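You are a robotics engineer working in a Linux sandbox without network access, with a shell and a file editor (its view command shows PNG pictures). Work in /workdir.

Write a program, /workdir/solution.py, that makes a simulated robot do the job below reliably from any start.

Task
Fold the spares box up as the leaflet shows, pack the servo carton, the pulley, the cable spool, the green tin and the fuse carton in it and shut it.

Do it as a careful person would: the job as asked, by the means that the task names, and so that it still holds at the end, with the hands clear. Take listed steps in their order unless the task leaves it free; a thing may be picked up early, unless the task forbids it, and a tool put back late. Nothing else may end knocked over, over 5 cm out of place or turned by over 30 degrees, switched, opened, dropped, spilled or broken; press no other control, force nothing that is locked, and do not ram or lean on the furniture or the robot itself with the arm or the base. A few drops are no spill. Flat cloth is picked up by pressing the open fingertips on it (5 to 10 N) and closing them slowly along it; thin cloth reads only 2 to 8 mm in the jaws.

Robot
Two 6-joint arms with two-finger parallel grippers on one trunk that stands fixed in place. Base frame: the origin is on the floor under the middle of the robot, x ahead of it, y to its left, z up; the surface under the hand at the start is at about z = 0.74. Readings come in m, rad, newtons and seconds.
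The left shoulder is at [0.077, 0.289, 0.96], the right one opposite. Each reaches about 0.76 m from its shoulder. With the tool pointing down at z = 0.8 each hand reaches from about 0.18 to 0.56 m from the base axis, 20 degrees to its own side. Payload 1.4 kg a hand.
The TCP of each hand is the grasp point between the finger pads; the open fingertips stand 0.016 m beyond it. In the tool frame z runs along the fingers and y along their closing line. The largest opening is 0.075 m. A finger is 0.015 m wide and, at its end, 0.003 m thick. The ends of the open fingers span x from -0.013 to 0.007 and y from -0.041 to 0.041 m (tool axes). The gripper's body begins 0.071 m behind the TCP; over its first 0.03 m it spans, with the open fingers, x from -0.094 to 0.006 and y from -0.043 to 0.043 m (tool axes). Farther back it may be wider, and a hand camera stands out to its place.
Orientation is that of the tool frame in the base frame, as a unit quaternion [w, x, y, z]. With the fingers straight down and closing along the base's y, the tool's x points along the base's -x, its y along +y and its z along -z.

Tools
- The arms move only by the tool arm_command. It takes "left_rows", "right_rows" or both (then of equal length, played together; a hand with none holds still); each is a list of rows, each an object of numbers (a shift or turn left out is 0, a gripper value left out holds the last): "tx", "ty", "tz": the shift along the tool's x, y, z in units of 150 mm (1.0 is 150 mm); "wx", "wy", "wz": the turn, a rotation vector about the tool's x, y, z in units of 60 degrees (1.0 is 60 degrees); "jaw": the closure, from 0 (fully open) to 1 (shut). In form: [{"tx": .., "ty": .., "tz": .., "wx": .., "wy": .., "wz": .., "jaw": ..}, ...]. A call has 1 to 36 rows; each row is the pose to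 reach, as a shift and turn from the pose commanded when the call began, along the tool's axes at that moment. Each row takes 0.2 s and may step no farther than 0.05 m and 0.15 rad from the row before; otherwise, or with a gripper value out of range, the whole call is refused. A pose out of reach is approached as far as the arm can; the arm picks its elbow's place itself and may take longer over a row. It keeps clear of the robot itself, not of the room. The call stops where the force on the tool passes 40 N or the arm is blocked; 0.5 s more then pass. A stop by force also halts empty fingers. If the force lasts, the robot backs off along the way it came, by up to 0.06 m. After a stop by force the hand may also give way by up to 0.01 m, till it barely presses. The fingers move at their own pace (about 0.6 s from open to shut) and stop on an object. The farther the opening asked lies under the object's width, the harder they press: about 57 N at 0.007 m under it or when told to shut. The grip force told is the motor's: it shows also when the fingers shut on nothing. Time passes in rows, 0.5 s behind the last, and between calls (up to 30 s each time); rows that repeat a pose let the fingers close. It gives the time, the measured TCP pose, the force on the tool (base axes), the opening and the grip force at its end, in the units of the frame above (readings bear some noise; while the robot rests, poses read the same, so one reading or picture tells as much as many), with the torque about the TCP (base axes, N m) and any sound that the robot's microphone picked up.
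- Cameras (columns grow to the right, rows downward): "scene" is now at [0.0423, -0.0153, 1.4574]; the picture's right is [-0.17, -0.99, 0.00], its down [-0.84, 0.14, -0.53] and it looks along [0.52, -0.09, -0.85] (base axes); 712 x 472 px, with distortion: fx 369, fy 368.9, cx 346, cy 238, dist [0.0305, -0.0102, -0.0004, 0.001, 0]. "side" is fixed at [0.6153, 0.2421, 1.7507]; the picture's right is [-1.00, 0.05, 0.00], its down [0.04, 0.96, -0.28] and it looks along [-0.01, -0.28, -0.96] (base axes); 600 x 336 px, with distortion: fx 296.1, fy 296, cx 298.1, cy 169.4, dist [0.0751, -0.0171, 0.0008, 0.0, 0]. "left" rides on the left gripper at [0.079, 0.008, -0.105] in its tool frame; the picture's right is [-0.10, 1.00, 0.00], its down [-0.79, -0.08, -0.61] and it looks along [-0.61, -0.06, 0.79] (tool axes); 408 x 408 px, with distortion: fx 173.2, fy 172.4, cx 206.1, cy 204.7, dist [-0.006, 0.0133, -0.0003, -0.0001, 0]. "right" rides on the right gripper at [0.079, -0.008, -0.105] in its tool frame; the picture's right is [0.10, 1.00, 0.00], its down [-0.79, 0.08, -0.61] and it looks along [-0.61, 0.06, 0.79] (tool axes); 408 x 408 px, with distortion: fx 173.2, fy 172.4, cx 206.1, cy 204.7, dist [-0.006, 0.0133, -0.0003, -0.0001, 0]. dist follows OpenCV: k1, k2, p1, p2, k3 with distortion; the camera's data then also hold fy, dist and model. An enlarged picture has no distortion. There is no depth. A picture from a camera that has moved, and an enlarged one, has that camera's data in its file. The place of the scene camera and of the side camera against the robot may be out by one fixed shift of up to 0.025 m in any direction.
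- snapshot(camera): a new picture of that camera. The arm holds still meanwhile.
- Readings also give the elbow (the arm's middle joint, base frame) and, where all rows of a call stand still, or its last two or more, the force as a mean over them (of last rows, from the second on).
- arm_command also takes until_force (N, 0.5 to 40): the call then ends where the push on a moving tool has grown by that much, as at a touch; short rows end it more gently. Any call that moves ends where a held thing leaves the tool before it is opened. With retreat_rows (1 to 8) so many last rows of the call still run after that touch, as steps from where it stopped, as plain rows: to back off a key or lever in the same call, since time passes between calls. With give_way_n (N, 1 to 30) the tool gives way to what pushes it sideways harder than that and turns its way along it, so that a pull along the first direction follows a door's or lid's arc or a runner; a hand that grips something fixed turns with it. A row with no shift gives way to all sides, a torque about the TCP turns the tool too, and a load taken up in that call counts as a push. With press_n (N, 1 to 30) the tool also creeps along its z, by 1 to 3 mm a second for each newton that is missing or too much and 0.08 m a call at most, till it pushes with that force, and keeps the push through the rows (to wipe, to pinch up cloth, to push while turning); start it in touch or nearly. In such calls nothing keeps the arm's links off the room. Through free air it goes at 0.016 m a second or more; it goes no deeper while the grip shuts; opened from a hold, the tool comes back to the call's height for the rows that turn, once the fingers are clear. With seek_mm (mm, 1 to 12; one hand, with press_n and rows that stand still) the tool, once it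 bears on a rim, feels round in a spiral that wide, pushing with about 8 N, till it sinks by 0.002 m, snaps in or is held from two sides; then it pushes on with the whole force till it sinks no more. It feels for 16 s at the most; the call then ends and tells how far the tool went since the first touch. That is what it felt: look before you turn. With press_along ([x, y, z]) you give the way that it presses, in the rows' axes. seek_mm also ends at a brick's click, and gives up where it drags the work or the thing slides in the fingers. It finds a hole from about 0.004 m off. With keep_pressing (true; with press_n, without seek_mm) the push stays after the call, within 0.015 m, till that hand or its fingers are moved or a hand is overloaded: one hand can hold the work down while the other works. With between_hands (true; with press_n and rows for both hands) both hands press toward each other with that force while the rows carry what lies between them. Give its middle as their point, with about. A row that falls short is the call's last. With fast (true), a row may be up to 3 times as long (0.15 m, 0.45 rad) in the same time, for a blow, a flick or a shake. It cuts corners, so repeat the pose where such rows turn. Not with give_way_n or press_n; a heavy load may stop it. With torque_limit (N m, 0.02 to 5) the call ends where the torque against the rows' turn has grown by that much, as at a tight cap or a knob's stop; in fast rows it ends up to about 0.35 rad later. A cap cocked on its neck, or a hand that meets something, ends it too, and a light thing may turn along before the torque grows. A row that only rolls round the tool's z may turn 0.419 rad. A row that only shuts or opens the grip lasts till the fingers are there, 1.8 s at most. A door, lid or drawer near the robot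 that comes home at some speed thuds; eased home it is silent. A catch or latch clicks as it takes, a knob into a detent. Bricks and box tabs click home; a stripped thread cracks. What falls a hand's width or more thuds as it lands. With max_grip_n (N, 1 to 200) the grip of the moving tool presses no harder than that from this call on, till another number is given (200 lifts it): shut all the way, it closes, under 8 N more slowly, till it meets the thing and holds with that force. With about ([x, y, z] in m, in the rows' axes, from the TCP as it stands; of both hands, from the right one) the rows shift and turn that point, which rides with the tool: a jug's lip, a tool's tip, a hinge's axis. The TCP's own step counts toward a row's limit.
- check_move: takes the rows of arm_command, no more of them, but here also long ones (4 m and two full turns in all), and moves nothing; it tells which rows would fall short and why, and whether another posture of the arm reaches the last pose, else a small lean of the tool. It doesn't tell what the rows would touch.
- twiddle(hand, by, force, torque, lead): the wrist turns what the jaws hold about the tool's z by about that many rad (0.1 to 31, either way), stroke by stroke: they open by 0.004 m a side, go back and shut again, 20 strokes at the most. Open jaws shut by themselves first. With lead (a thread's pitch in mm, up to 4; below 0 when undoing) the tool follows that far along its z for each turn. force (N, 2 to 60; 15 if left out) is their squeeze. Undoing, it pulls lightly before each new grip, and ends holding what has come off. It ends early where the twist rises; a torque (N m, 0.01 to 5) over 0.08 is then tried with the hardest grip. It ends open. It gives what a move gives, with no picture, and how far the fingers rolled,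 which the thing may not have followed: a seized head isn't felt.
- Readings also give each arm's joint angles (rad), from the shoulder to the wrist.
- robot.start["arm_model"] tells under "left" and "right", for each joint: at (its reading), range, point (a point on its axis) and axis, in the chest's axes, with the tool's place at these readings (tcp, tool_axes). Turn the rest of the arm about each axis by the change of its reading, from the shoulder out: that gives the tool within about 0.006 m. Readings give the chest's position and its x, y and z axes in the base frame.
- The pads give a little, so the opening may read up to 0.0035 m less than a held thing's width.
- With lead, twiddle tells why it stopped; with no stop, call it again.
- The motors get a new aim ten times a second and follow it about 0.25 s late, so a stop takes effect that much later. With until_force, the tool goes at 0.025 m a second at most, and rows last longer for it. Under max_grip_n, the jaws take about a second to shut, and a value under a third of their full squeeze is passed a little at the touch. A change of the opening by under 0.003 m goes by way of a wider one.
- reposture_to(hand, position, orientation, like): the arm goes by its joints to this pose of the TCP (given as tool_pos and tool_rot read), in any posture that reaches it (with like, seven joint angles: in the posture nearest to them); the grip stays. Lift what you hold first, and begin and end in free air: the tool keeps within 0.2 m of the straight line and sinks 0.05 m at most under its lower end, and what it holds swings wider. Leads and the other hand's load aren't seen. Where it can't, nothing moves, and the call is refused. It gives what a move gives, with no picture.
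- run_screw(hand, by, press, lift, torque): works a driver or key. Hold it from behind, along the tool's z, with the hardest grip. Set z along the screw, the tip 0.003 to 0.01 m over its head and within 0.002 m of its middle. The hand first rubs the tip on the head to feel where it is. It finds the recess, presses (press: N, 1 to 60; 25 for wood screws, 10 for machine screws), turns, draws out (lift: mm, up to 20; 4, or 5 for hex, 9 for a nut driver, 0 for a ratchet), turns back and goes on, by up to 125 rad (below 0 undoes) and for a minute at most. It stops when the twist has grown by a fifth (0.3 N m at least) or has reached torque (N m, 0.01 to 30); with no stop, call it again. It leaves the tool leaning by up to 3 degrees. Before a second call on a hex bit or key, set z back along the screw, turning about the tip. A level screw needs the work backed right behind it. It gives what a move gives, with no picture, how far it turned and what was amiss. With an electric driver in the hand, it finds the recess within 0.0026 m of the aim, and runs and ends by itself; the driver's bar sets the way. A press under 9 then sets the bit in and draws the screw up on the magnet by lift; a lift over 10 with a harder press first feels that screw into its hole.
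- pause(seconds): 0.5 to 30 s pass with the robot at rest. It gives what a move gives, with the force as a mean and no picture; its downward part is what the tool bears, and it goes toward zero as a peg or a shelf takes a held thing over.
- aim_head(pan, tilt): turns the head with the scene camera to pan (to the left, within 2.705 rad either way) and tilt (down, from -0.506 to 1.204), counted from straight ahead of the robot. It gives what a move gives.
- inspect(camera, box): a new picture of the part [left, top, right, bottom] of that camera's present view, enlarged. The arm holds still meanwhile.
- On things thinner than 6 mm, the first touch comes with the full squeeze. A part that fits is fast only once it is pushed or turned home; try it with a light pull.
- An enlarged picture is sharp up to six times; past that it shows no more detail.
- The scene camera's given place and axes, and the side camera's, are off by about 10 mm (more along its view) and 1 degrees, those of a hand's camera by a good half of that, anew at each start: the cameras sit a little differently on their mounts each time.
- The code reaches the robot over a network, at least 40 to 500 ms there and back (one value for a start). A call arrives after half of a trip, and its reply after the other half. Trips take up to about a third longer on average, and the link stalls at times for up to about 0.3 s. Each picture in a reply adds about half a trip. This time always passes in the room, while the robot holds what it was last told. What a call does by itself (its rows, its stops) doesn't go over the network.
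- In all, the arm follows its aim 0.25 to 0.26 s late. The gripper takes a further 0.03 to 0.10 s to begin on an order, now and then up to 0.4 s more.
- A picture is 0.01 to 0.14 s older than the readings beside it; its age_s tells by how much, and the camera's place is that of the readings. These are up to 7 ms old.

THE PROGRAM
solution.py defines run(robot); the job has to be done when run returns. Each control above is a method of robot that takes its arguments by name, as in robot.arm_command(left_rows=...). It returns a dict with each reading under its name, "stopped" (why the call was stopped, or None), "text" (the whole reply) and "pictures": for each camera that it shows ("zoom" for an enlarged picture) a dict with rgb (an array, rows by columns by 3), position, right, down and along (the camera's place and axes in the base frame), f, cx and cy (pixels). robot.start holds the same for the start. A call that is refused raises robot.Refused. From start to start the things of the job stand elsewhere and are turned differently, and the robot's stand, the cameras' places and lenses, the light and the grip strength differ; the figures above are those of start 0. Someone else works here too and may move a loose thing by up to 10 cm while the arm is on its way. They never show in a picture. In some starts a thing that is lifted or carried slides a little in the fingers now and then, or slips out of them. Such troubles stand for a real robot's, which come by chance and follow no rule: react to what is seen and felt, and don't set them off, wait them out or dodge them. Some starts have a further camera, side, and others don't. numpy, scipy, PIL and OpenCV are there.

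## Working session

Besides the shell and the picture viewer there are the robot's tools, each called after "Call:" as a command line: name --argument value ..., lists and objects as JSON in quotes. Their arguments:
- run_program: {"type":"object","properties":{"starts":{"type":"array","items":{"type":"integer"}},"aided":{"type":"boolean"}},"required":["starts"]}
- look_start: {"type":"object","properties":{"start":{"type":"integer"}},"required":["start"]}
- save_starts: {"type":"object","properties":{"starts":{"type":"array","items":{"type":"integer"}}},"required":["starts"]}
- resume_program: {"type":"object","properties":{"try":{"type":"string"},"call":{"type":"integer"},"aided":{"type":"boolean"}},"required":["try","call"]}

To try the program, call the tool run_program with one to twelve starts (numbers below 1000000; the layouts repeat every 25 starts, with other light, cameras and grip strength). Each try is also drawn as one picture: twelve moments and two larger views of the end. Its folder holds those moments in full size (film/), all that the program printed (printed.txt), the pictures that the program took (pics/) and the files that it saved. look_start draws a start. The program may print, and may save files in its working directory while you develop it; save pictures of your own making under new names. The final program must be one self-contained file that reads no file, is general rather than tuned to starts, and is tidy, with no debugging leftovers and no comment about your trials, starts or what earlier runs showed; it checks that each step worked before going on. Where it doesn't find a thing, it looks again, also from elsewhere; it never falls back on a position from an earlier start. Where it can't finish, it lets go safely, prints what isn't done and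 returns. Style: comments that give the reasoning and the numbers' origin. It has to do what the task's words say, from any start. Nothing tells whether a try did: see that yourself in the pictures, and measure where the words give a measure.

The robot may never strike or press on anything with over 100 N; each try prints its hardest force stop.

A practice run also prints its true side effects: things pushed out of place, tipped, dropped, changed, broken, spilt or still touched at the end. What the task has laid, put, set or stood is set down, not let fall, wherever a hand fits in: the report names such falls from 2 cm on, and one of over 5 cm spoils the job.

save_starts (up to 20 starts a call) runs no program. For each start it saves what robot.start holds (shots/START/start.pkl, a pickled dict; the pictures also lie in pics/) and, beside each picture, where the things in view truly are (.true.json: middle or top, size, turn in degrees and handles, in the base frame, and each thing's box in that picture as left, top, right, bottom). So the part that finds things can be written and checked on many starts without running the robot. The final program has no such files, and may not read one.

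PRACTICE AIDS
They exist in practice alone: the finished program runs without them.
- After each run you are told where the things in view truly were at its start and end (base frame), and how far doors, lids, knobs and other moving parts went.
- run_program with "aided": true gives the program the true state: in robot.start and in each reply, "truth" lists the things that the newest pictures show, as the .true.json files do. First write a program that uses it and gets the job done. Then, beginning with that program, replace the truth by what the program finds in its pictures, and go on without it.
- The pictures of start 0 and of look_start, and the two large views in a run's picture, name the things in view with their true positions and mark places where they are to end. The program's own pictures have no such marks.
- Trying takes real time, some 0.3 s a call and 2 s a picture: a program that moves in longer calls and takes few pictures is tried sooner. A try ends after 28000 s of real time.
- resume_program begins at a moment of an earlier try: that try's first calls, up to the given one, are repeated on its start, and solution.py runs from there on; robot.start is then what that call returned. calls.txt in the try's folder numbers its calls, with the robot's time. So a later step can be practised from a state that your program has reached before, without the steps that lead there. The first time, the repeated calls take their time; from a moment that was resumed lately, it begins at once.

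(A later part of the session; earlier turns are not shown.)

```bash
cd /workdir/dev; cat p3_rig.py p4_cal.py p5_plan.py
```

```text
# ---------------------------------------------------------------- moving

def from_quaternion(w, x, y, z):
    v = np.array([x, y, z]) * math.copysign(1.0, w)
    s = np.linalg.norm(v)
    return from_rotvec(v / max(s, 1e-9) * 2 * math.atan2(s, abs(w)))


def to_quaternion(R):
    w = to_rotvec(R)
    angle = np.linalg.norm(w)
    return [math.cos(angle / 2), *map(float, w / max(angle, 1e-9) * math.sin(angle / 2))]


def joint_path(hand, A, B, floor=None, legs=8):
    """Poses from A to B with the joints moving evenly, raised where the tips would sink under 'floor'."""
    a, b = joints_for(hand, A), joints_for(hand, B)
    if a is None or b is None:
        return [blend(A, B, s) for s in np.arange(1, legs + 1) / legs]
    path = [chain(hand, a + s * (b - a))[0] for s in np.arange(1, legs + 1) / legs]
    for T in path[:-1]:
        T[2, 3] = max(T[2, 3], min(A[2, 3], B[2, 3]) if floor is None else floor)
    return path


def fractions(legs, mm, deg):
    """Equal parts that cut every leg (a pair of poses) into steps no longer than these."""
    steps = [gap(a, b) for a, b in legs]
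    n = max(1, *(math.ceil(max(np.linalg.norm(d[:3]) / mm, math.degrees(np.linalg.norm(d[3:])) / deg) - 1e-3) for d in steps))
    return np.arange(1, n + 1) / n


class Key:
    """A state of a hand: its true tool pose, its opening, and the force (N) and torque (N mm, about
    the tool's origin) that it is to put on the work, in base axes."""

    def __init__(self, T, jaw=None, force=(0, 0, 0), torque=(0, 0, 0), at=None):
        self.T, self.jaw = T, jaw
        self.load = np.r_[force, np.add(torque, 0 if at is None else cross(at - T[:3, 3], force))].astype(float)

    def with_jaw(self, jaw):
        return Key(self.T, jaw, self.load[:3], self.load[3:])

    def towards(self, other, s):
        load = self.load + s * (other.load - self.load)
        return Key(blend(self.T, other.T, s), self.jaw + s * (other.jaw - self.jaw), load[:3], load[3:])


class Arm:
    """One arm's state. 'key' is what was last asked of it and 'sent' the pose that the controller
    holds for that. The joints are springs, so a load is asked for by sending each joint that much
    further; 'trim' is a further joint offset that makes up for friction."""

    STIFFNESS = np.array([80.0, 80.0, 80.0, 10.0, 10.0, 10.0]) * 1000

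    def __init__(self, hand, start):
        self.hand = hand
        self.read(start)
        self.model = ArmModel(hand, inverse(self.told) @ Picture(start['pictures'][hand]).told)
        self.sent, self.trim, self.key = self.told, np.zeros(6), Key(self.at, self.width)

    def read(self, reply):
        h = self.hand
        self.told = pose(np.array(reply[h + '_tool_pos']) * 1000, from_quaternion(*reply[h + '_tool_rot'])) @ pose(TIP)
        q = joints_for(h, self.told)
        self.q = np.delete(reply[h + '_joint angles'], 2) if q is None else q
        self.force = np.array(reply.get(h + '_mean force', reply[h + '_ft_force']))
        self.torque = np.array(reply[h + '_wrist_torque']) * 1000
        self.width = reply[h + '_grip_width'] * 1000

    @property
    def at(self):
        return self.model.tool(self.q)

    def order(self, key):
        """The pose to send for a key."""
        q = self.model.readings_for(key.T)
        if q is not None:
            T, p, a = chain(self.hand, q)
            q = q + self.trim + (np.cross(a, T[:3, 3] - p) @ key.load[:3] + a @ key.load[3:]) / self.STIFFNESS
        if min(slack(q), self.model.slack(key.T)) < 0:
            raise Failed(f'the {self.hand} arm cannot reach {np.round(key.T[:3, 3])}')
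        return chain(self.hand, q)[0]


class Rig:
    """The robot, moved in true (calibrated) coordinates."""

    def __init__(self, robot):
        self.robot = robot
        self.arms = {hand: Arm(hand, robot.start) for hand in SIDE}
        self.reply = robot.start

    def __getitem__(self, hand):
        return self.arms[hand]

    def take(self, reply):
        self.reply = reply
        for arm in self.arms.values():
            arm.read(reply)
        return reply['stopped']

    def pause(self, seconds=0.5):
        self.take(self.robot.pause(seconds=seconds))

    def picture(self, camera):
        return Picture(self.robot.snapshot(camera=camera)['pictures'][camera])

    def zoom(self, camera, box):
        return Picture(self.robot.inspect(camera=camera, box=[int(v) for v in box])['pictures']['zoom'])

    def play(self, paths, step=20.0, turn=7.0, hold=0, **options):
        """Runs the hands through their lists of keys or poses (hand -> list, equally long) together.

        Each leg is cut into rows of at most step mm and turn degrees, and within the controller's
        own limit for a row (50 mm, 0.15 rad). Returns why it stopped, or None.
        """
        rows = {h: [(self[h].sent, self[h].key)] for h in paths}
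        for keys in zip(*paths.values()):
            keys = [k if isinstance(k, Key) else Key(k) for k in keys]
            legs = {h: (rows[h][-1][1], k.with_jaw(rows[h][-1][1].jaw if k.jaw is None else k.jaw)) for h, k in zip(paths, keys)}
            for s in fractions([(a.T, b.T) for a, b in legs.values()], step, turn):
                goals = {h: a.towards(b, s) for h, (a, b) in legs.items()}
                ends = {h: (rows[h][-1][0], self[h].order(key)) for h, key in goals.items()}
                for part in fractions(ends.values(), 46.0, 8.4):
                    for h, (a, b) in ends.items():
                        rows[h].append((blend(a, b, part), goals[h]))
        return self.send({h: r[1:] + r[-1:] * hold for h, r in rows.items()}, **options)

    def send(self, rows, **options):
        for i in range(0, len(next(iter(rows.values()))), 36):
            part, args = {h: r[i:i + 36] for h, r in rows.items()}, {}
            for h, r in part.items():
                tcp = pose(-TIP)
                steps = [np.r_[gap(self[h].sent @ tcp, T @ tcp) / np.repeat([150.0, math.pi / 3], 3), np.clip(1 - key.jaw / 75, 0, 1)]
                         for T, key in r]
                args[h + '_rows'] = [dict(zip(('tx', 'ty', 'tz', 'wx', 'wy', 'wz', 'jaw'), map(float, s))) for s in steps]
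            stopped = self.take(self.robot.arm_command(**args, **options))
            if stopped:
                # After a stop the controller holds both hands about where they are.
                for arm in self.arms.values():
                    arm.sent, arm.trim, arm.key = arm.told, np.zeros(6), Key(arm.at, arm.key.jaw)
                return stopped
            for h, r in part.items():
                self[h].sent, self[h].key = r[-1]
        return None

    def move(self, hand, *keys, **options):
        return self.play({hand: keys}, **options)

    def swing(self, goals, jaw=None, floor=None, **options):
        """Takes hands (hand -> pose) through free air by their joints, no lower than 'floor'."""
        paths = {}
        for hand, T in goals.items():
            self[hand].trim = np.zeros(6)
            paths[hand] = [Key(X, jaw) for X in joint_path(hand, self[hand].key.T, T, floor)]
        return self.play(paths, step=40.0, turn=7.5, **options)

    def grip(self, hand, jaw, rows=3, **options):
        return self.send({hand: [(self[hand].sent, self[hand].key.with_jaw(jaw))] * rows}, **options)

    def jump(self, hand, T):
        """Goes by the joints to a pose in free air; the controller's pose is known exactly after it."""
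        arm = self[hand]
        arm.trim, key = np.zeros(6), Key(T, arm.key.jaw)
        sent = arm.order(key)
        stopped = self.take(self.robot.reposture_to(hand=hand, position=[float(v) / 1000 for v in apply(sent, -TIP)],
                                                    orientation=to_quaternion(sent[:3, :3])))
        arm.sent, arm.key = (arm.told, Key(arm.at, key.jaw)) if stopped else (sent, key)
        return stopped

# ---------------------------------------------------------------- calibration
# The readings may be 20 mm off, but the card is 3 mm thick. The flat blank serves as a target:
# each hand views it in several postures, and its own fingertips tie the camera to the tool.

TIP_WINDOW = [140, 140, 280, 280]
BACKLASH = math.radians(0.1)


def apexes(width):
    """The corners of the fingertips nearest the camera, in the tool's frame."""
    return np.array([[4.5, -width / 2 - 1.0, 0.0], [4.5, width / 2 + 1.0, 0.0]])


def find_apexes(zooms, lens, width):
    """The two fingertip corners in enlarged hand pictures, or None.

    The fingers are all that stays dark while the background changes from view to view.
    """
    bright = cv2.GaussianBlur(np.max([z.rgb.max(axis=2) for z in zooms], axis=0), (0, 0), 1.0)
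    found = []
    for u, v in zooms[0].flat(apply(inverse(lens), apexes(width))).astype(int):
        left, top = max(0, u - 60), max(0, v - 70)
        window = bright[top:v + 90, left:u + 60]
        level = cv2.threshold(window, 0, 255, cv2.THRESH_OTSU)[0]
        _, labels, stats, _ = cv2.connectedComponentsWithStats((window <= level).astype(np.uint8))
        rooted = [k for k in np.unique(labels[-1]) if k]
        if not rooted:
            return None
        k = max(rooted, key=lambda k: stats[k, cv2.CC_STAT_AREA])
        rows, columns = np.nonzero(labels == k)
        tip = rows < rows.min() + 4
        row, column = rows.min(), round(columns[tip].mean())
        if row < 12 or row > len(window) - 20 or np.ptp(columns[tip]) > 16:
            return None
        # The end lies where the brightness is halfway between the finger's and the background's.
        profile = window[row - 8:row + 9, column].astype(float)
        if profile[:3].mean() < 1.5 * profile[-3:].mean():
            return None
        light = np.clip((profile - profile[-3:].mean()) / (profile[:3].mean() - profile[-3:].mean()), 0, 1)
        found.append([left + columns[tip].mean(), top + row - 8.5 + light.sum()])
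    return np.array(found)


def jacobian(f, x, steps):
    y = f(x)
    return y, np.column_stack([(f(x + d) - y) / d.sum() for d in np.diag(steps)])


def camera_play(model, q):
    """The covariance of the hand camera's pose, in its own axes, that the joints' backlash leaves."""
    here = model.tool(q) @ model.lens()
    J = jacobian(lambda v: gap(here, model.tool(v) @ model.lens()), q, [1e-4] * 6)[1]
    return J @ J.T * BACKLASH ** 2 + spread(0.15, 0.03)


def solve_calibration(models, views, tips, box):
    """Fits both arms' models and the blank's place (x, y, yaw) to all views; returns that place.

    views holds (hand, joint readings, Fit); tips maps a hand to (zoom, pixels, opening).
    """
    hands = list(models)
    spreads = np.r_[np.tile(ArmModel.SPREAD, len(hands)), 60.0, 60.0, 20.0]
    centre = np.r_[np.zeros(len(spreads) - 3), box]
    z = np.r_[np.concatenate([models[h].x for h in hands]), box]
    steps = np.r_[ArmModel.SPREAD, 1.0, 1.0, 1.0] * 1e-3
    misfit = []
    for round_ in range(6):
        H, g, misfit = np.diag(spreads ** -2), (z - centre) / spreads ** 2, []
        for k, hand in enumerate(hands):
            model, own = models[hand], np.r_[18 * k:18 * k + 18, len(z) - 3:len(z)]
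            terms = [(lambda v, q=q, fit=fit: gap(fit.camera, inverse(on_table(*v[18:])) @ model.tool(q, v[:18]) @ model.lens(v[:18])),
                      fit.cov[:6, :6] + camera_play(model, q)) for h, q, fit in views if h == hand]
            if hand in tips:
                zoom, pixels, width = tips[hand]
                terms.append((lambda v: (zoom.flat(apply(inverse(model.lens(v[:18])), apexes(width))) - pixels).ravel(),
                              np.eye(4) * 0.6 ** 2))
            for f, cov in terms:
                e, J = jacobian(f, z[own], steps)
                W = np.linalg.inv(cov)
                misfit.append(math.sqrt(e @ W @ e / len(e)))
                if round_ >= 2:
                    W = W / (1 + (misfit[-1] / 2.5) ** 2)
                H[np.ix_(own, own)] += J.T @ W @ J
                g[own] += J.T @ W @ e
        z = z - np.linalg.solve(H, g)
        for k, hand in enumerate(hands):
            models[hand].x = z[18 * k:18 * k + 18]
    return z[-3:], float(np.median(misfit))


def survey_poses(hand, box, count):
    """Poses over the blank that differ most in their joints, in an order that is short to drive."""
    rng, found = np.random.default_rng(0), []
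    for _ in range(4000):
        z = rot([*rng.normal(size=2), 0], 42 * math.sqrt(rng.uniform())) @ -UP
        T = pose(apply(box, rng.uniform([-120, -110, 75], [120, 150, 130])), axes(z, [*rng.normal(size=2), 0]))
        camera, sight = apply(T, [77, 0, -121]), T[:3, :3] @ [-0.61, 0, 0.79]
        q = joints_for(hand, T)
        # The camera has to look down on the blank, and from clear of the robot's own trunk.
        if slack(q) > 0.15 and q[2] < 2.45 and sight[2] < -0.65 and min(T[0, 3], camera[0]) > 250:
            spot = apply(inverse(box), camera + sight * (TABLE_Z - camera[2]) / sight[2])
            if abs(spot[0]) < 120 and -130 < spot[1] < 200:
                found.append((q * [2, 2, 1.5, 1, 1, 0.5], T))
    if len(found) < count:
        raise Failed(f'the {hand} hand cannot get a view of the blank')
    Q = np.array([q for q, _ in found])
    chosen = [int(np.linalg.norm(Q - Q.mean(0), axis=1).argmin())]
    while len(chosen) < count:
        chosen.append(int(np.linalg.norm(Q[:, None] - Q[chosen], axis=2).min(1).argmax()))
    order = min(itertools.permutations(chosen), key=lambda o: np.abs(np.diff(Q[list(o)] / [2, 2, 1.5, 1, 1, 0.5], axis=0)).max(1).sum())
    return [found[i][1] for i in order]


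def parked(hand):
    """Beside the work, out of the scene camera's view of it and of the other hand's way."""
    return pose([250, 280 if hand == 'left' else -400, 960], axes(-UP, [-1, 0, 0]))


def calibrate(rig, box, count=7):
    """Fits both arms' models; returns the blank's pose as the calibrated arms see it."""
    views, tips = [], {}
    for hand, arm in rig.arms.items():
        zooms = []
        for T in survey_poses(hand, box, count):
            if rig.swing({hand: T}, 75, hold=1):
                raise Failed('a hand met something over the blank')
            picture = rig.picture(hand)
            fit = fit_box(picture, inverse(box) @ arm.at @ arm.model.lens(), spread(15, 4), widest=20)
            log(hand, fit.count, round(fit.share, 2))
            if fit.share > 0.7 and fit.count > 250:
                views.append((hand, arm.q, fit))
            if hand not in tips:
                zooms.append(rig.zoom(hand, TIP_WINDOW))
                pixels = find_apexes(zooms, arm.model.mount, 75) if len(zooms) > 2 else None
                if pixels is not None:
                    tips[hand] = zooms[0], pixels, 75
        rig.swing({hand: parked(hand)})
        if hand not in tips or sum(v[0] == hand for v in views) < count - 3:
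            raise Failed(f'the {hand} camera gave too few clear views of the blank')
    place, misfit = solve_calibration({h: a.model for h, a in rig.arms.items()}, views, tips, [*box[:2, 3], yaw_of(box)])
    log('cal', place, misfit, *[np.r_[np.degrees(a.model.x[:6]), a.model.x[12:15], np.degrees(a.model.x[15:])] for a in rig.arms.values()])
    if misfit > 3:
        raise Failed('the views of the blank do not agree')
    return on_table(*place)

# ---------------------------------------------------------------- room to move
# The hand as balls (x, y, z, radius) in the tool's frame, measured on pictures of it. A finger is a
# wedge, 68 mm long and 98 mm wide at its root; y counts from its pad.

FINGER_BALLS = np.array([[-10, 6, -38, 14], [-5, 14, -70, 14], [-32, 12, -62, 17], [-58, 14, -72, 16], [-84, 14, -76, 16]], float)
BODY_BALLS = np.array([[-16, 24, -92, 24], [-16, -24, -92, 24], [-76, 24, -92, 24], [-76, -24, -92, 24], [-46, 0, -132, 32],
                       [-46, 0, -182, 36], [15, 0, -135, 9], [50, 0, -135, 9], [85, 0, -132, 20]], float)
# The shut fingers' four edges over their first 40 mm.
NOSE = np.array([[x, s * (3 + 0.3 * d), -d] for d in np.arange(0, 41, 2.0) for x in (5, -5 - 0.85 * d) for s in (1, -1)])
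PLATE = np.array([[-100.0, -410, 820], [165, 410, 895]])
AMPLE = 25.0


def balls(hand, q, jaw):
    T, p, a = chain(hand, q)
    fingers = FINGER_BALLS + [0, jaw / 2, 0, 0]
    tool = np.concatenate([fingers, fingers * [1, -1, 1, 1], BODY_BALLS])
    tool[:, :3] = apply(T, tool[:, :3])
    motor = SIDE[hand] * a[4]
    arm = [[*(p[4] + 45 * motor), 36], [*(p[4] + 78 * motor), 36]] + [[*(p[3] + s * (p[2] - p[3])), 46] for s in (0, 0.25, 0.5, 0.75, 1)]
    return np.concatenate([tool, arm])


def between(a, b):
    """The least gap between two sets of balls."""
    return float((cdist(a[:, :3], b[:, :3]) - a[:, 3:] - b[:, 3]).min())


class Option:
    """One way to do a move: a hand, its keys, a cost for being unusual, and the caller's details.

    margin is the least room (mm) that the keys leave to the table, the robot's own plate and the
    obstacles, with 0.01 rad of joint range counted as 1.5 mm.
    """

    def __init__(self, hand, keys, cost=0.0, **details):
        self.hand, self.keys, self.cost = hand, keys, cost
        self.margin = self.balls = None
        self.__dict__.update(details)

    def rate(self, model, obstacles):
        if self.margin is None:
            self.margin = min(AMPLE, *(150 * model.slack(key.T) for key in self.keys))
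            if self.margin > 0:
                b = self.balls = np.concatenate([balls(self.hand, joints_for(self.hand, key.T), key.jaw) for key in self.keys])
                gaps = np.linalg.norm(b[:, :3] - np.clip(b[:, :3], *PLATE), axis=1)
                gaps = np.minimum(gaps, np.minimum(b[:, 2] - TABLE_Z, obstacles.query(b[:, :3])[0]) + 8)
                self.margin = min(self.margin, float((gaps - b[:, 3]).min()))
        return self.margin


def choose(rig, obstacles, options, partners=None):
    """The option with the most margin less cost, with a partner of the other hand if those are given.

    Returns (score, option, partner); the option is None where none leaves 6 mm.
    """
    best = -math.inf, None, None
    partners = sorted(partners, key=lambda o: o.cost) if partners else None
    for option in sorted(options, key=lambda o: o.cost):
        if AMPLE - option.cost <= best[0]:
            break
        own = option.rate(rig[option.hand].model, obstacles)
        if own < 6 or own - option.cost <= best[0]:
            continue
        if partners is None:
            best = own - option.cost, option, None
        for partner in partners or []:
            if own - option.cost - partner.cost <= best[0]:
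                break
            if partner.hand != option.hand and partner.rate(rig[partner.hand].model, obstacles) >= 6:
                margin = min(own, partner.margin, between(option.balls, partner.balls) - 8)
                if margin >= 6 and margin - option.cost - partner.cost > best[0]:
                    best = margin - option.cost - partner.cost, option, partner
    return best


def box_points(box, angles, without=()):
    """Points on the rims of the panels that stand off the table."""
    poses = panel_poses(angles)
    found = [np.zeros((1, 3)) - 1000]
    for k, name in enumerate(PANELS):
        if name not in without:
            points = apply(poses[name], RIM[RIM_OWNER == k][::5])
            found.append(points[points[:, 2] > 8])
    return apply(box, np.concatenate(found))
```

```bash
cd /workdir/dev; cat p6_fold.py d0.py e3.py e2.py mk.sh lg.sh t7.py
```

```text
# ---------------------------------------------------------------- folding

# A crease keeps half of a brief bend, and 0.6 of it once it has been held for SET seconds.
KEEPS, SET = 0.6, 12.0


def leaning(direction, deg):
    """The tool's z when the hand leans this far from upright towards a level direction."""
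    return -UP * cos(deg) - unit([direction[0], direction[1], 0]) * sin(deg)


def against(R, point, push, depth):
    """The pose in which the shut fingers' lowest 'depth' mm just touch a face at this point."""
    nose = NOSE @ R.T
    return pose(point - push * (nose[nose[:, 2] <= depth] @ push).max(), R)


def raised(key, mm):
    return Key(pose(UP * mm) @ key.T, key.jaw)


class Straddle:
    """Hand poses for folding a flap that lies on the table, with one hand.

    The inner fingertip pins the card 'inset' mm inside the crease and the outer pad holds the
    flap's edge. Tilting the hand about the inner tip lifts the edge; nothing has to get under it.
    """
    PRESS = 24.0

    def __init__(self, box, name, along, flip, pitch, inset):
        self.name, self.along, self.flip, self.pitch, self.inset = name, along, flip, pitch, inset
        _, point, away, _ = PANELS[name]
        out = np.array([*away, 0.0])
        self.frame = box @ pose(np.array([*point, 0.0]) + along * np.abs(cross(UP, out)), np.column_stack([out, cross(UP, out), UP]))

    def moved(self, box, inset):
        return Straddle(box, self.name, self.along, self.flip, self.pitch, inset)

    def closed(self, tilt):
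        """The flap lies flat against the outer pad, at 90 degrees more than the tilt."""
        return self.key(tilt, self.inset * cos(tilt) + 1.5, self.inset * cos(tilt) - 2)

    def key(self, tilt, opening, jaw=None, press=PRESS, above=0.0):
        """The inner tip stays put when the fingers stand 'opening' apart; jaw is what is asked of them."""
        F = self.frame
        pin = apply(F, [-self.inset, 0, CARD + 5 * abs(sin(self.pitch)) + 3 * sin(max(tilt, 0)) + above])
        R = F[:3, :3] @ rot([0, -1, 0], tilt) @ rot([1, 0, 0], self.pitch) @ axes(-UP, [0, self.flip, 0])
        middle = pin + F[:3, :3] @ [cos(tilt), 0, sin(tilt)] * opening / 2
        return Key(pose(middle, R), opening if jaw is None else jaw, -press * UP, at=pin)


class Job:
    def __init__(self, rig, box):
        self.rig, self.box, self.angles, self.room = rig, box, {}, np.zeros((0, 3))

    def obstacles(self, *without):
        return cKDTree(np.concatenate([self.room, box_points(self.box, self.angles, without)]))

    def refresh(self, hand, doubt=None, mm=8.0, deg=3.0):
        """Measures the box's place, and the creases in doubt, from the hand camera as it stands."""
        arm = self.rig[hand]
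        camera = arm.at @ arm.model.lens()
        guess = inverse(self.box) @ camera
        slide = jacobian(lambda v: gap(guess, pose([*v[:2], 0], rot(UP, v[2])) @ guess), np.zeros(3), [0.01] * 3)[1]
        cov = slide @ np.diag([mm ** 2, mm ** 2, deg ** 2]) @ slide.T + spread(1.0, 0.4)
        doubt = {**{k: 6.0 for k, a in self.angles.items() if a}, **(doubt or {})}
        fit = fit_box(self.rig.picture(hand), guess, cov, self.angles, doubt, widest=14)
        log('   fit', hand, fit.count, round(fit.share, 2), {k: (round(fit.angles[k]), round(fit.doubt[k], 1)) for k in doubt})
        if fit.count < 120 or fit.share < 0.6:
            return None
        seen = camera @ inverse(fit.camera)
        # Keep the spot under the fingers exact when the pose is laid flat on the table.
        spot = apply(inverse(seen), [*arm.at[:2, 3], TABLE_Z])
        turn = rot(UP, yaw_of(seen))
        self.box = on_table(*(arm.at[:3, 3] - turn @ spot)[:2], yaw_of(seen))
        log('   box', self.box[:2, 3], round(yaw_of(self.box), 1))
        return fit

    def crease_options(self, name, alongs, inset, tilt):
        for hand, (k, along), flip, pitch in itertools.product(SIDE, enumerate(alongs), (1, -1), (0, -10, 10, -20, 20)):
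            s = Straddle(self.box, name, along, flip, pitch, inset)
            yield Option(hand, [s.key(-3, 75), s.key(30, 60), s.key(tilt, 20)], 0.4 * abs(pitch) + k, straddle=s)

    def stroke(self, hand, s, length, rest):
        """Lifts a flap from its rest by tilting the hand, and closes the jaws on it once it is steep enough.

        Returns the hand's tilt, and whether the flap now lies against the outer pad.
        """
        rig, arm = self.rig, self.rig[hand]

        def span(tilt):
            rise = min(length, s.inset * sin(max(tilt, 0)) + length * sin(rest))
            return s.inset * cos(tilt) + max(1.5, math.sqrt(length ** 2 - rise ** 2))

        # The squeeze acts against the pinning tip's friction, which holds about half of the press.
        if (rig.move(hand, s.key(-3, 75, press=0, above=8), s.key(-3, 75, press=0), s.key(-3, 75, press=10), s.key(-3, 75), step=14, hold=1)
                or rig.move(hand, s.key(-3, span(0), span(0) - 9), hold=3, max_grip_n=13 if rest < 6 else 10)):
            return 0, False
        T(self, hand, f'grip {span(0):.0f}')
        short = min(0.0, arm.width + 1.5 - span(0))
        # While the flap is flat, only the pad's last 3 mm bear on it, so that stroke is short.
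        tilts = (0, 3, 6, 10, 14, 18) if rest < 6 else (2, 8, 13, 19, 25, 30)
        stopped = rig.move(hand, *[s.key(t, span(t), span(t) + short - 9) for t in tilts])
        T(self, hand, f'stroke {span(tilts[-1]):.0f}')
        if stopped or rest < 17:
            return tilts[-1], False
        stopped = rig.move(hand, s.closed(30), step=3, hold=2)
        return 30, not stopped and arm.width < s.inset + 4

    def crease(self, name, alongs, length, goal, finish, tilt):
        """Folds a flap that lies on the table till it rests at 'goal' degrees or more."""
        rig = self.rig
        option = choose(rig, self.obstacles(name), self.crease_options(name, alongs, 69 - length, tilt))[1]
        hand, s = option.hand, option.straddle
        log(name, hand, s.along, s.flip, s.pitch, option.margin)
        self.go({hand: s.key(0, 75, above=60)})
        for _ in range(9):
            fit = self.refresh(hand, {name: 15})
            rest = self.angles[name] = max(0.0, fit.angles[name])
            if rest >= goal:
                return
            s = s.moved(self.box, min(length - 3, 68.5 - length * cos(rest), 75 - length))
            rig.move(hand, s.key(-3, 75, press=0, above=20))
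            reached, closed = self.stroke(hand, s, length, rest)
            self.angles[name] = min(rest + 15, 45)
            if closed:
                finish(hand, s)
                reached, self.angles[name] = 22, goal + 5
            T(self, hand, 'bent')
            rig.move(hand, s.key(reached, 50 if closed else 75, press=8), s.key(reached / 3, 75, press=0, above=3),
                     s.key(0, 75, press=0, above=60), hold=1)
        raise Failed(f'the {name} would not fold')

    def go(self, keys):
        """Brings hands to keys above the work; the hand that isn't needed is parked first."""
        rig = self.rig
        idle = {h: parked(h) for h in SIDE if h not in keys and np.abs(gap(rig[h].key.T, parked(h))[:3]).max() > 10}
        if idle:
            rig.swing(idle, floor=TABLE_Z + 110)
        for hand, key in keys.items():
            if key is not None:
                rig.swing({hand: key.T}, key.jaw, floor=TABLE_Z + 100, hold=1)

    def side(self, name):
        def finish(hand, s):
            self.rig.move(hand, *[s.closed(t) for t in (38, 44, 49)], hold=1)
            self.rig.pause(SET)

        self.crease(name, (0,), 45, 72, finish, 49)

    def pins(self, spots):
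        """Ways to hold the floor down with shut fingers at one of these spots (box frame)."""
        for hand, (k, spot) in itertools.product(SIDE, enumerate(spots)):
            p = apply(self.box, [*spot, CARD])
            home = shoulder(hand) - p
            for lean, off in itertools.product((0, 15, 30, 42), (0, -35, 35, -70, 70)):
                way = rot(UP, off) @ home
                key = Key(pose(p + UP * 5 * sin(lean), axes(leaning(way, lean), [*way[:2], 0])), 0, -18 * UP)
                yield Option(hand, [key], 0.05 * lean + 0.02 * abs(off) + 0.3 * k)

    def pin(self, option):
        key = option.keys[0]
        self.go({option.hand: raised(key, 70)})
        self.rig.move(option.hand, raised(key, 8), raised(key, 0), key, step=14, hold=1)

    def unpin(self, option):
        key = option.keys[0]
        self.rig.move(option.hand, raised(key, 0), raised(key, 100))

    def ear_keys(self, name, R, bend, steps=10):
        side = PANELS[name][0]
        _, (_, y), (_, away), _ = PANELS[name]
        spot = [PANELS[side][1][0] + PANELS[side][2][0] * 27, y + away * 34, 0]
        keys = []
        for angle in np.linspace(-22, bend, steps + 1):
            # The push stands the side upright as it goes.
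            lean = np.interp(angle, [0, 60], [self.angles[side], 88])
            E = self.box @ panel_poses({side: lean, name: angle})[name]
            push = E[:3, 2]
            keys.append(Key(against(R, apply(E, spot), push, 16), 0, push * np.interp(angle, [0, bend], [0, 2.5])))
        return keys

    def ear_options(self, name):
        side = PANELS[name][0]
        across, away = PANELS[side][2][0], PANELS[name][2][1]
        for hand in SIDE:
            home = shoulder(hand) - apply(self.box, [across * 100, away * 90, 0])
            for lean, turn in itertools.product((0, 14, 28), (0, 30, 60, 90, -30, -60, 120, 180)):
                # The fingers' straight edge leads, so that their wide part trails clear of the side.
                x = self.box[:3, :3] @ [across * sin(turn), -away * cos(turn), 0]
                R = axes(leaning(home, lean), x)
                yield Option(hand, self.ear_keys(name, R, 140, 3), 0.3 * lean + 0.04 * abs(turn - 20), R=R)

    def ear(self, name):
        rig = self.rig
        across, away = PANELS[PANELS[name][0]][2][0], PANELS[name][2][1]
        spots = [(-across * x, -away * y) for x, y in ((40, 30), (0, 30), (40, -10), (70, 10), (-40, 40), (70, -30))]
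        _, option, pin = choose(rig, self.obstacles(name), self.ear_options(name), list(self.pins(spots)))
        hand = option.hand
        log(name, hand, option.margin, option.cost, pin.margin, pin.cost)
        self.pin(pin)
        keys = self.ear_keys(name, option.R, 140)
        self.go({pin.hand: None, hand: raised(keys[0], 55)})
        self.refresh(hand)
        keys = self.ear_keys(name, option.R, 140)
        rig.move(hand, *keys, hold=1)
        T(self, hand, 'bent')
        rig.pause(SET)
        peek(rig, hand)
        T(self, hand, 'held')
        rig.move(hand, *[raised(k, 0) for k in keys[-2:4:-1]], raised(keys[5], 70), hold=1)
        self.angles[name] = 80
        fit = self.refresh(hand, {name: 15})
        T(self, hand, 'left')
        self.unpin(pin)

    def wall_grips(self, targets):
        """Ways to take the box by a side wall, with keys for each of these box poses."""
        for hand, name, flip, pitch, y in itertools.product(SIDE, ('left side', 'right side'), (1, -1), (0, -15, 15, -30, 30), (0, -30, 30)):
            if self.angles.get(name, 0) > 55:
                G = pose([PANELS[name][1][0], y, 20], rot([1, 0, 0], pitch) @ axes(-UP, [0, flip, 0]))
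                yield Option(hand, [Key(B @ G, 40) for B in targets], 0.2 * abs(pitch) + 0.03 * abs(y), G=G, name=name)

    def slide(self, target):
        rig = self.rig
        option = choose(rig, cKDTree(np.r_[self.room, [[0, 0, 0]]]), self.wall_grips([self.box, blend(self.box, target, 0.5), target]))[1]
        hand, G = option.hand, option.G
        log('slide', hand, option.name, option.margin, option.cost)
        self.go({hand: raised(option.keys[0], 70)})
        self.refresh(hand)
        rig.move(hand, Key(self.box @ G, 40))
        rig.grip(hand, 0, 5, max_grip_n=40)
        T(self, hand, 'gripped')
        rig.move(hand, Key(target @ G, 0), step=10, turn=3, hold=1)
        self.box = target
        T(self, hand, 'slid')
        rig.grip(hand, 40, 3)
        rig.move(hand, Key(pose(70 * UP) @ target @ G), hold=1)
        self.refresh(hand)
        T(self, hand, 'left')

# ---- debugging helpers (not part of the final program)
import pickle,os,glob
np.set_printoptions(precision=1,suppress=True,linewidth=220)
def log(*a):
    with open('log.txt','a') as f: print(*a,file=f)
def truth_of(r): return {t['name'].replace('spares box ',''):t for t in r.get('truth',[])}
def true_box(r):
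    b=truth_of(r)['spares box']
    return on_table(b['centre'][0]*1000,b['centre'][1]*1000,b['yaw'])
def angles_of(r):
    T=truth_of(r)
    s=' '.join(f"{''.join(w[0] for w in n.split())}={t['now']:.0f}" for n,t in T.items() if 'now' in t and abs(t['now'])>.5)
    if 'spares box' in T:
        b=T['spares box'];s+=f" box{np.array(b['centre'])*1000} y{b['yaw']:.0f} t{b['tilt']}"
    return s
CALLS=[0]
class Counted:
    def __init__(s,robot): s.r=robot;s.start=robot.start;s.Refused=robot.Refused
    def __getattr__(s,n):
        def f(**k):
            CALLS[0]+=1;r=getattr(s.r,n)(**k)
            for l in r['text'].split('\n'):
                if any(w in l for w in('sound','click','heard','thud','short','reach')): log('   !!',CALLS[0],l[:200])
            return r
        return f
def say(tag,g,B,*hs):
    I=inverse(B)
    log(f"[{CALLS[0]}] {tag} t={g.reply.get('time_s')}",*[f"{h[0]} at{apply(I,g[h].at[:3,3])} aim{apply(I,g[h].key.T[:3,3])} F{B[:3,:3].T@g[h].force} w{g[h].width:.1f}" for h in hs],angles_of(g.reply),(g.reply['stopped'] or '')[:60])
def P(B,tip,z,x): return B@pose(tip,axes(z,x))
CAMS={}
def look(g,cam,p,size):
    if cam not in CAMS: CAMS[cam]=g.picture(cam)
    c=CAMS[cam];X=apply(inverse(c.told),p);u,v=c.pixels(X);k=size/2/X[2]*c.f[0];W,H=c.size;a=k*W/H
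    r=g.robot.inspect(camera=cam,box=[int(max(0,u-a)),int(max(0,v-k)),int(min(W,u+a)),int(min(H,v+k))])
    if 'truth' in r: g.reply=dict(g.reply,truth=r['truth'])
def save(name,g,**more):
    pickle.dump(({h:(dict(a.__dict__,model=None,key=(a.key.T,a.key.jaw,a.key.load)),a.model.mount,a.model.x) for h,a in g.arms.items()},CALLS[0],more),open(f'{name}.pkl','wb'));log('saved',name,'after call',CALLS[0])
def load(robot,run,name):
    g=Rig.__new__(Rig);g.robot=Counted(robot);g.reply=robot.start
    A,CALLS[0],more=pickle.load(open(glob.glob(f'/workdir/runs/{run:03d}_*')[0]+f'/{name}.pkl','rb'))
    g.arms={}
    for h,(d,m,x) in A.items():
        a=g.arms[h]=Arm.__new__(Arm);a.__dict__.update(d);a.model=ArmModel(h,m);a.model.x=x
        k=d.get('key');a.key=Key(k[0],k[1],k[2][:3],k[2][3:]) if k else Key(a.at,d['jaw'])
    return g,more
def tilted(lean,deg): return -UP*cos(deg)-np.array([*lean,0])*sin(deg)
def jsay(tag,g,B,h):
    a=g[h];I=inverse(B)
    log(f"[{CALLS[0]}] {tag} t={g.reply.get('time_s')} at{apply(I,a.at[:3,3])} aim{apply(I,a.key.T[:3,3])} F{B[:3,:3].T@a.force} lag(mrad){1000*(joints_for(h,a.sent)-a.q)}",(g.reply['stopped'] or '')[:40])

KD=[]
_take=Rig.take
def take2(s,r):
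    o=_take(s,r)
    return o
_send=Rig.send
def send2(s,rows,**k):
    o=_send(s,rows,**k)
    if not o:
        for h in rows: a=s[h];KD.append((h,joints_for(h,a.sent),a.q,a.force,a.torque))
        pickle.dump(KD,open('kd.pkl','wb'))
    return o
Rig.send=send2

def peek(g,h):
    r=g.robot.inspect(camera=h,box=[100,100,320,300]);g.reply=dict(g.reply,truth=r['truth'])
def T(j,h,tag):
    g=j.rig;a=g[h];I=inverse(j.box)
    log(CALLS[0],tag,'t%.0f'%g.reply['time_s'],'at',apply(I,a.at[:3,3]),'lag',I[:3,:3]@(a.key.T-a.at)[:3,3],'%.0fdeg'%np.degrees(np.linalg.norm(gap(a.at,a.key.T)[3:])),'w%.1f'%a.width,'g%.0f'%g.reply[h+'_grip_force'],'F',np.round(I[:3,:3]@a.force).astype(int),angles_of(g.reply),(g.reply['stopped'] or '')[:70])
def wait(g,s):
    for k in range(0,s,30): g.pause(min(30,s-k))
def keep(name,j): save(name,j.rig,B=j.box,angles=j.angles)
def job(robot,run,name):
    g,m=load(robot,run,name);j=Job(g,m['B']);j.angles=m.get('angles',{});return j,g
def run(robot):
    j,g=job(robot,9,'cal')
    g.jump('left',parked('left'))
    j.side('right side');j.side('left side')
    j.slide(on_table(375,0,-95));keep('sides',j)
    for n in('right front ear','left front ear','right back ear','left back ear'): j.ear(n)
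    j.go({});keep('ears',j)
#!/bin/sh
cd /workdir/dev; cat p1_geom.py p2_box.py p3_rig.py p4_cal.py p5_plan.py p6_fold.py d0.py "$@" > ../solution.py; python3 -m py_compile ../solution.py
#!/bin/sh
d=$(ls -d /workdir/runs/* | tail -1); sed 's/ 74[12].\] y/] y/; s/ t0 *$//; s/  */ /g; s/\[ /[/g; s/\. / /g; s/\.\]/]/g; s/ at \[[^]]*\]//' $d/log.txt | grep -v '^ box' | cut -c1-${1:-170}
exec(open('/workdir/solution.py').read())
import time
class R: start={};Refused=Exception
j,g=job(R,9,'cal')
for name in('right side','left side'):
    sc,o,_=choose(g,j.obstacles(),j.crease_options(name,(0,),24,49));print(name,sc,o and (o.hand,o.straddle.flip,o.straddle.pitch))
j.angles={'right side':80,'left side':80};t=on_table(375,0,-95)
sc,o,_=choose(g,cKDTree([[0,0,0]]),j.wall_grips([j.box,t]));print(sc,o.hand,o.name)
j.box=t
for name in('right front ear','left front ear','right back ear','left back ear'):
    t0=time.time();across, away = PANELS[PANELS[name][0]][2][0], PANELS[name][2][1]
    spots = [(-across * x, -away * y) for x, y in ((40, 30), (0, 30), (40, -10), (70, 10), (-40, 40), (70, -30))]
    sc,o,p=choose(g,j.obstacles(name),j.ear_options(name),list(j.pins(spots)));print(name,sc,o and (o.hand,o.margin,o.cost,p.margin,p.cost),time.time()-t0);j.angles[name]=80
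print([apply(inverse(t),k.T[:3,3]) for k in j.ear_keys(name,o.R,140)])
```

View /workdir/start0/pics/000_scene.png

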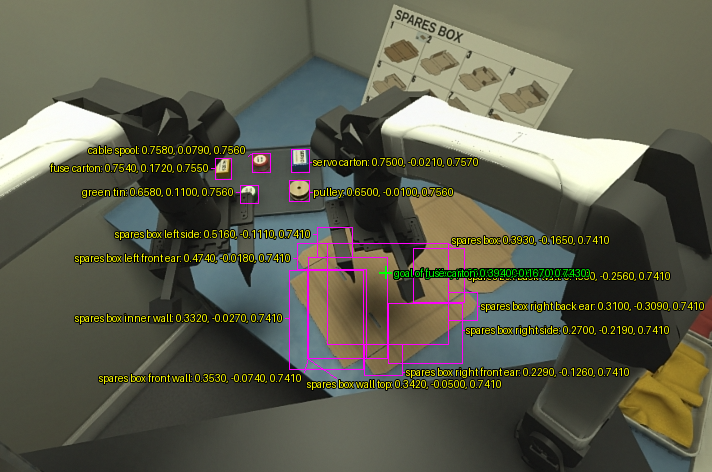

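```bash
cd /workdir; cat runs/025_start16/log.txt | tail -42 | cut -c1-230; ls runs/025_start16/pics | tail -40; cat dev/mont.py
```

```text
106 grip 68 t188 at [-121.3    2.9    2.1] lag [ 4.8 -2.9 -0.9] 1deg w66.4 g6 F [ 0  0 28] ls=30 box[342. 128. 741.] y-84 t0 
107 stroke 52 t190 at [-105.9    3.1   15.4] lag [ 1.2 -3.1  2. ] 1deg w45.8 g2 F [ 3 -1 25] ls=86 box[342. 129. 741.] y-84 t0 
110 bent t206 at [-91.5   2.9   9.2] lag [ 2.4 -2.9  3.8] 0deg w16.6 g0 F [ 0 -1 25] ls=136 lbe=-3 lfe=-3 rs=79 box[342. 129. 741.] y-84 t0 
   fit left 390 0.97 {'right side': (75, 1.0), 'left side': (79, 0.4)}
   box [336.2 129.8] -83.5
slide left left side 25.0 0.0
   fit left 543 0.86 {'right side': (77, 0.8), 'left side': (79, 0.4)}
   box [336.  128.1] -83.8
117 gripped t219 at [-115.4    1.3   15.9] lag [ 3.9 -1.3  4.1] 1deg w2.1 g52 F [0 0 0] ls=91 lbe=-1 lfe=-1 box[341. 131. 742.] y-84 t0 
118 slid t223 at [-116.8    2.3   14.9] lag [ 5.3 -2.3  5.1] 1deg w2.1 g52 F [0 0 0] ls=91 lbe=-1 lfe=-1 box[384.   6. 742.] y-95 t0 
   fit left 548 0.97 {'right side': (77, 0.7), 'left side': (79, 0.4)}
   box [377.1   5.5] -94.7
121 left t226 at [-110.    -0.8   79.8] lag [ 4.1 -0.1 10.2] 1deg w39.9 g0 F [ 0  1 -1] ls=81 lbe=-1 lfe=-1 rs=79 box[383.   6. 742.] y-95 t0 
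saved sides after call 121
right front ear right 25.0 7.0 25.0 1.6
   fit right 384 0.96 {'right side': (78, 6.0), 'left side': (78, 4.0)}
   box [376.8   9.6] -94.4
126 bent t240 at [122.2 -96.3  30.3] lag [-39.7  42.3  -0.8] 11deg w0.0 g40 F [ 3 -9 10] rfe=16 ls=81 lbe=-1 rs=97 lfe=-1 iw=1 box[388.   7. 741.] y-93 t0 
128 held t253 at [122.5 -94.5  30.3] lag [-39.9  40.5  -0.8] 11deg w0.0 g40 F [ 3 -8  9] rfe=17 ls=81 lbe=-1 rs=97 lfe=-1 iw=1 box[389.   7. 741.] y-93 t0 
   fit right 384 0.96 {'right side': (78, 6.0), 'left side': (85, 1.9), 'right front ear': (80, 15.0)}
   box [381.3  11.6] -93.1
130 left t256 at [  90.9 -106.8   96.8] lag [-1.5 -0.7  2.5] 1deg w0.0 g40 F [ 0  0 -1] ls=81 rfe=4 lbe=-1 lfe=-1 rs=79 iw=1 box[388.   8. 741.] y-94 t0 
left front ear left 24.93424972251387 1.6 25.0 2.8000000000000003
   fit left 72 0.62 {'right side': (67, 0.8), 'left side': (79, 6.0), 'right front ear': (80, 6.0)}
137 bent t275 at [-96.7 -49.1  23.9] lag [11.7 -2.9  5.5] 3deg w0.0 g27 F [ 0 -1  1] lfe=151 ls=74 rs=79 rbe=-1 iw=1 rfe=4 box[388.   8. 741.] y-94 t0 
139 held t288 at [-96.9 -48.3  24.3] lag [11.9 -3.7  5.1] 3deg w0.0 g27 F [ 0 -1  0] lfe=152 ls=74 rs=79 rbe=-1 iw=1 rfe=4 box[388.   8. 741.] y-94 t0 
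   fit left 497 0.92 {'right side': (74, 4.6), 'left side': (72, 0.4), 'right front ear': (77, 5.7), 'left front ear': (80, 9.2)}
   box [380.6   8.2] -93.4
141 left t291 at [-96.8 -97.7  89.4] lag [ 5.5 -1.6 10. ] 2deg w0.0 g26 F [0 1 0] rs=79 lfe=91 rbe=-1 ls=74 rfe=4 iw=1 box[388.   8. 741.] y-94 t0 
right back ear right 25.0 0.8 25.0 0.75
   fit right 499 0.99 {'right side': (78, 0.2), 'left side': (70, 4.7), 'right front ear': (80, 6.0), 'left front ear': (80, 6.0)}
   box [380.    8.6] -93.1
148 bent t312 at [95.7 44.5 26. ] lag [-12.9   9.3   3.5] 3deg w0.0 g40 F [-1  2  0] rbe=154 rs=76 lfe=91 ls=74 iw=1 lbe=-1 box[388.   9. 741.] y-94 t0 
150 held t325 at [95.6 44.  25.8] lag [-12.9   9.8   3.7] 3deg w0.0 g40 F [-1  1  0] rbe=154 rs=76 lfe=91 ls=74 iw=1 lbe=-1 box[388.   9. 741.] y-94 t0 
   fit right 570 0.95 {'right side': (74, 0.5), 'left side': (71, 1.1), 'right front ear': (80, 6.0), 'left front ear': (80, 6.0), 'right back ear': (81, 1.9)}
   box [380.9   8.3] -93.4
152 left t328 at [87.8 98.  94.3] lag [-0.1  1.   5. ] 1deg w0.0 g40 F [ 0 -1  0] lfe=91 ls=74 rbe=92 iw=1 rs=75 box[388.   9. 741.] y-94 t0 
left back ear left 25.0 0.4 25.0 1.5
   fit left 301 1.0 {'right side': (75, 1.9), 'left side': (79, 6.0), 'right front ear': (80, 6.0), 'left front ear': (80, 6.0), 'right back ear': (91, 0.6)}
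   box [381.6   8.7] -93.4
159 bent t345 at [-99.4  44.6  21.6] lag [15.2  8.1  7.9] 4deg w0.0 g27 F [3 4 0] lbe=159 ls=76 rs=75 rfe=4 rbe=92 lfe=91 box[388.   9. 741.] y-94 t0 
161 held t358 at [-99.3  43.6  21.3] lag [15.2  9.   8.2] 4deg w0.0 g27 F [1 1 0] lbe=159 ls=76 rs=75 rfe=4 rbe=92 lfe=91 box[388.   9. 741.] y-94 t0 
093_left.json
093_left.png
100_left.json
100_left.png
108_left.json
108_left.png
113_left.json
113_left.png
120_left.json
120_left.png
128_left.json
128_left.png
139_left.json
139_left.png
142_left.json
142_left.png
149_left.json
149_left.png
154_right.json
154_right.png
158_zoom.json
158_zoom.png
160_right.json
160_right.png
167_left.json
167_left.png
171_zoom.json
171_zoom.png
173_left.json
173_left.png
180_right.json
180_right.png
184_zoom.json
184_zoom.png
186_right.json
186_right.png
192_left.json
192_left.png
196_zoom.json
196_zoom.png
import sys,glob
from PIL import Image,ImageDraw
# usage: mont.py rundir [cols] [width] [first] [last] [pattern]
d=sys.argv[1]
if d=='last': d=sorted(glob.glob('/workdir/runs/*'))[-1]
elif d.isdigit(): d=glob.glob(f'/workdir/runs/{int(d):03d}_*')[0]
a=sys.argv[2:]+[None]*5
cols=int(a[0] or 3);w=int(a[1] or 520);lo=int(a[2] or 1);hi=int(a[3] or 9999);pat=a[4] or ''
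num=lambda f:int(f.split('/')[-1].split('_')[0])
fs=sorted([f for f in glob.glob(d+'/pics/*.png') if lo<=num(f)<=hi and pat in f.split('/')[-1]],key=num)
ims=[Image.open(f).convert('RGB') for f in fs]
h=max(int(i.size[1]*w/i.size[0]) for i in ims); h=min(h,w if all(i.size[0]==i.size[1] for i in ims) else int(w*2/3))
M=Image.new('RGB',(cols*w,-(-len(ims)//cols)*h))
for k,(f,i) in enumerate(zip(fs,ims)):
    s=min(w/i.size[0],h/i.size[1]);i=i.resize((int(i.size[0]*s),int(i.size[1]*s)),Image.LANCZOS)
    ImageDraw.Draw(i).text((3,3),f.split('/')[-1],fill=(255,255,0))
    M.paste(i,((k%cols)*w,(k//cols)*h))
M.save('/workdir/dev/a.png');print(d,len(ims),M.size)
```

```bash
cd /workdir; python3 dev/mont.py 25 4 380 154 196; ls runs/025_start16/film
```

```text
/workdir/runs/025_start16 11 (1520, 1140)
00_69s.png
01_80s.png
02_97s.png
03_111s.png
04_133s.png
05_149s.png
06_177s.png
07_206s.png
08_232s.png
09_272s.png
10_325s.png
11_358s.png
```

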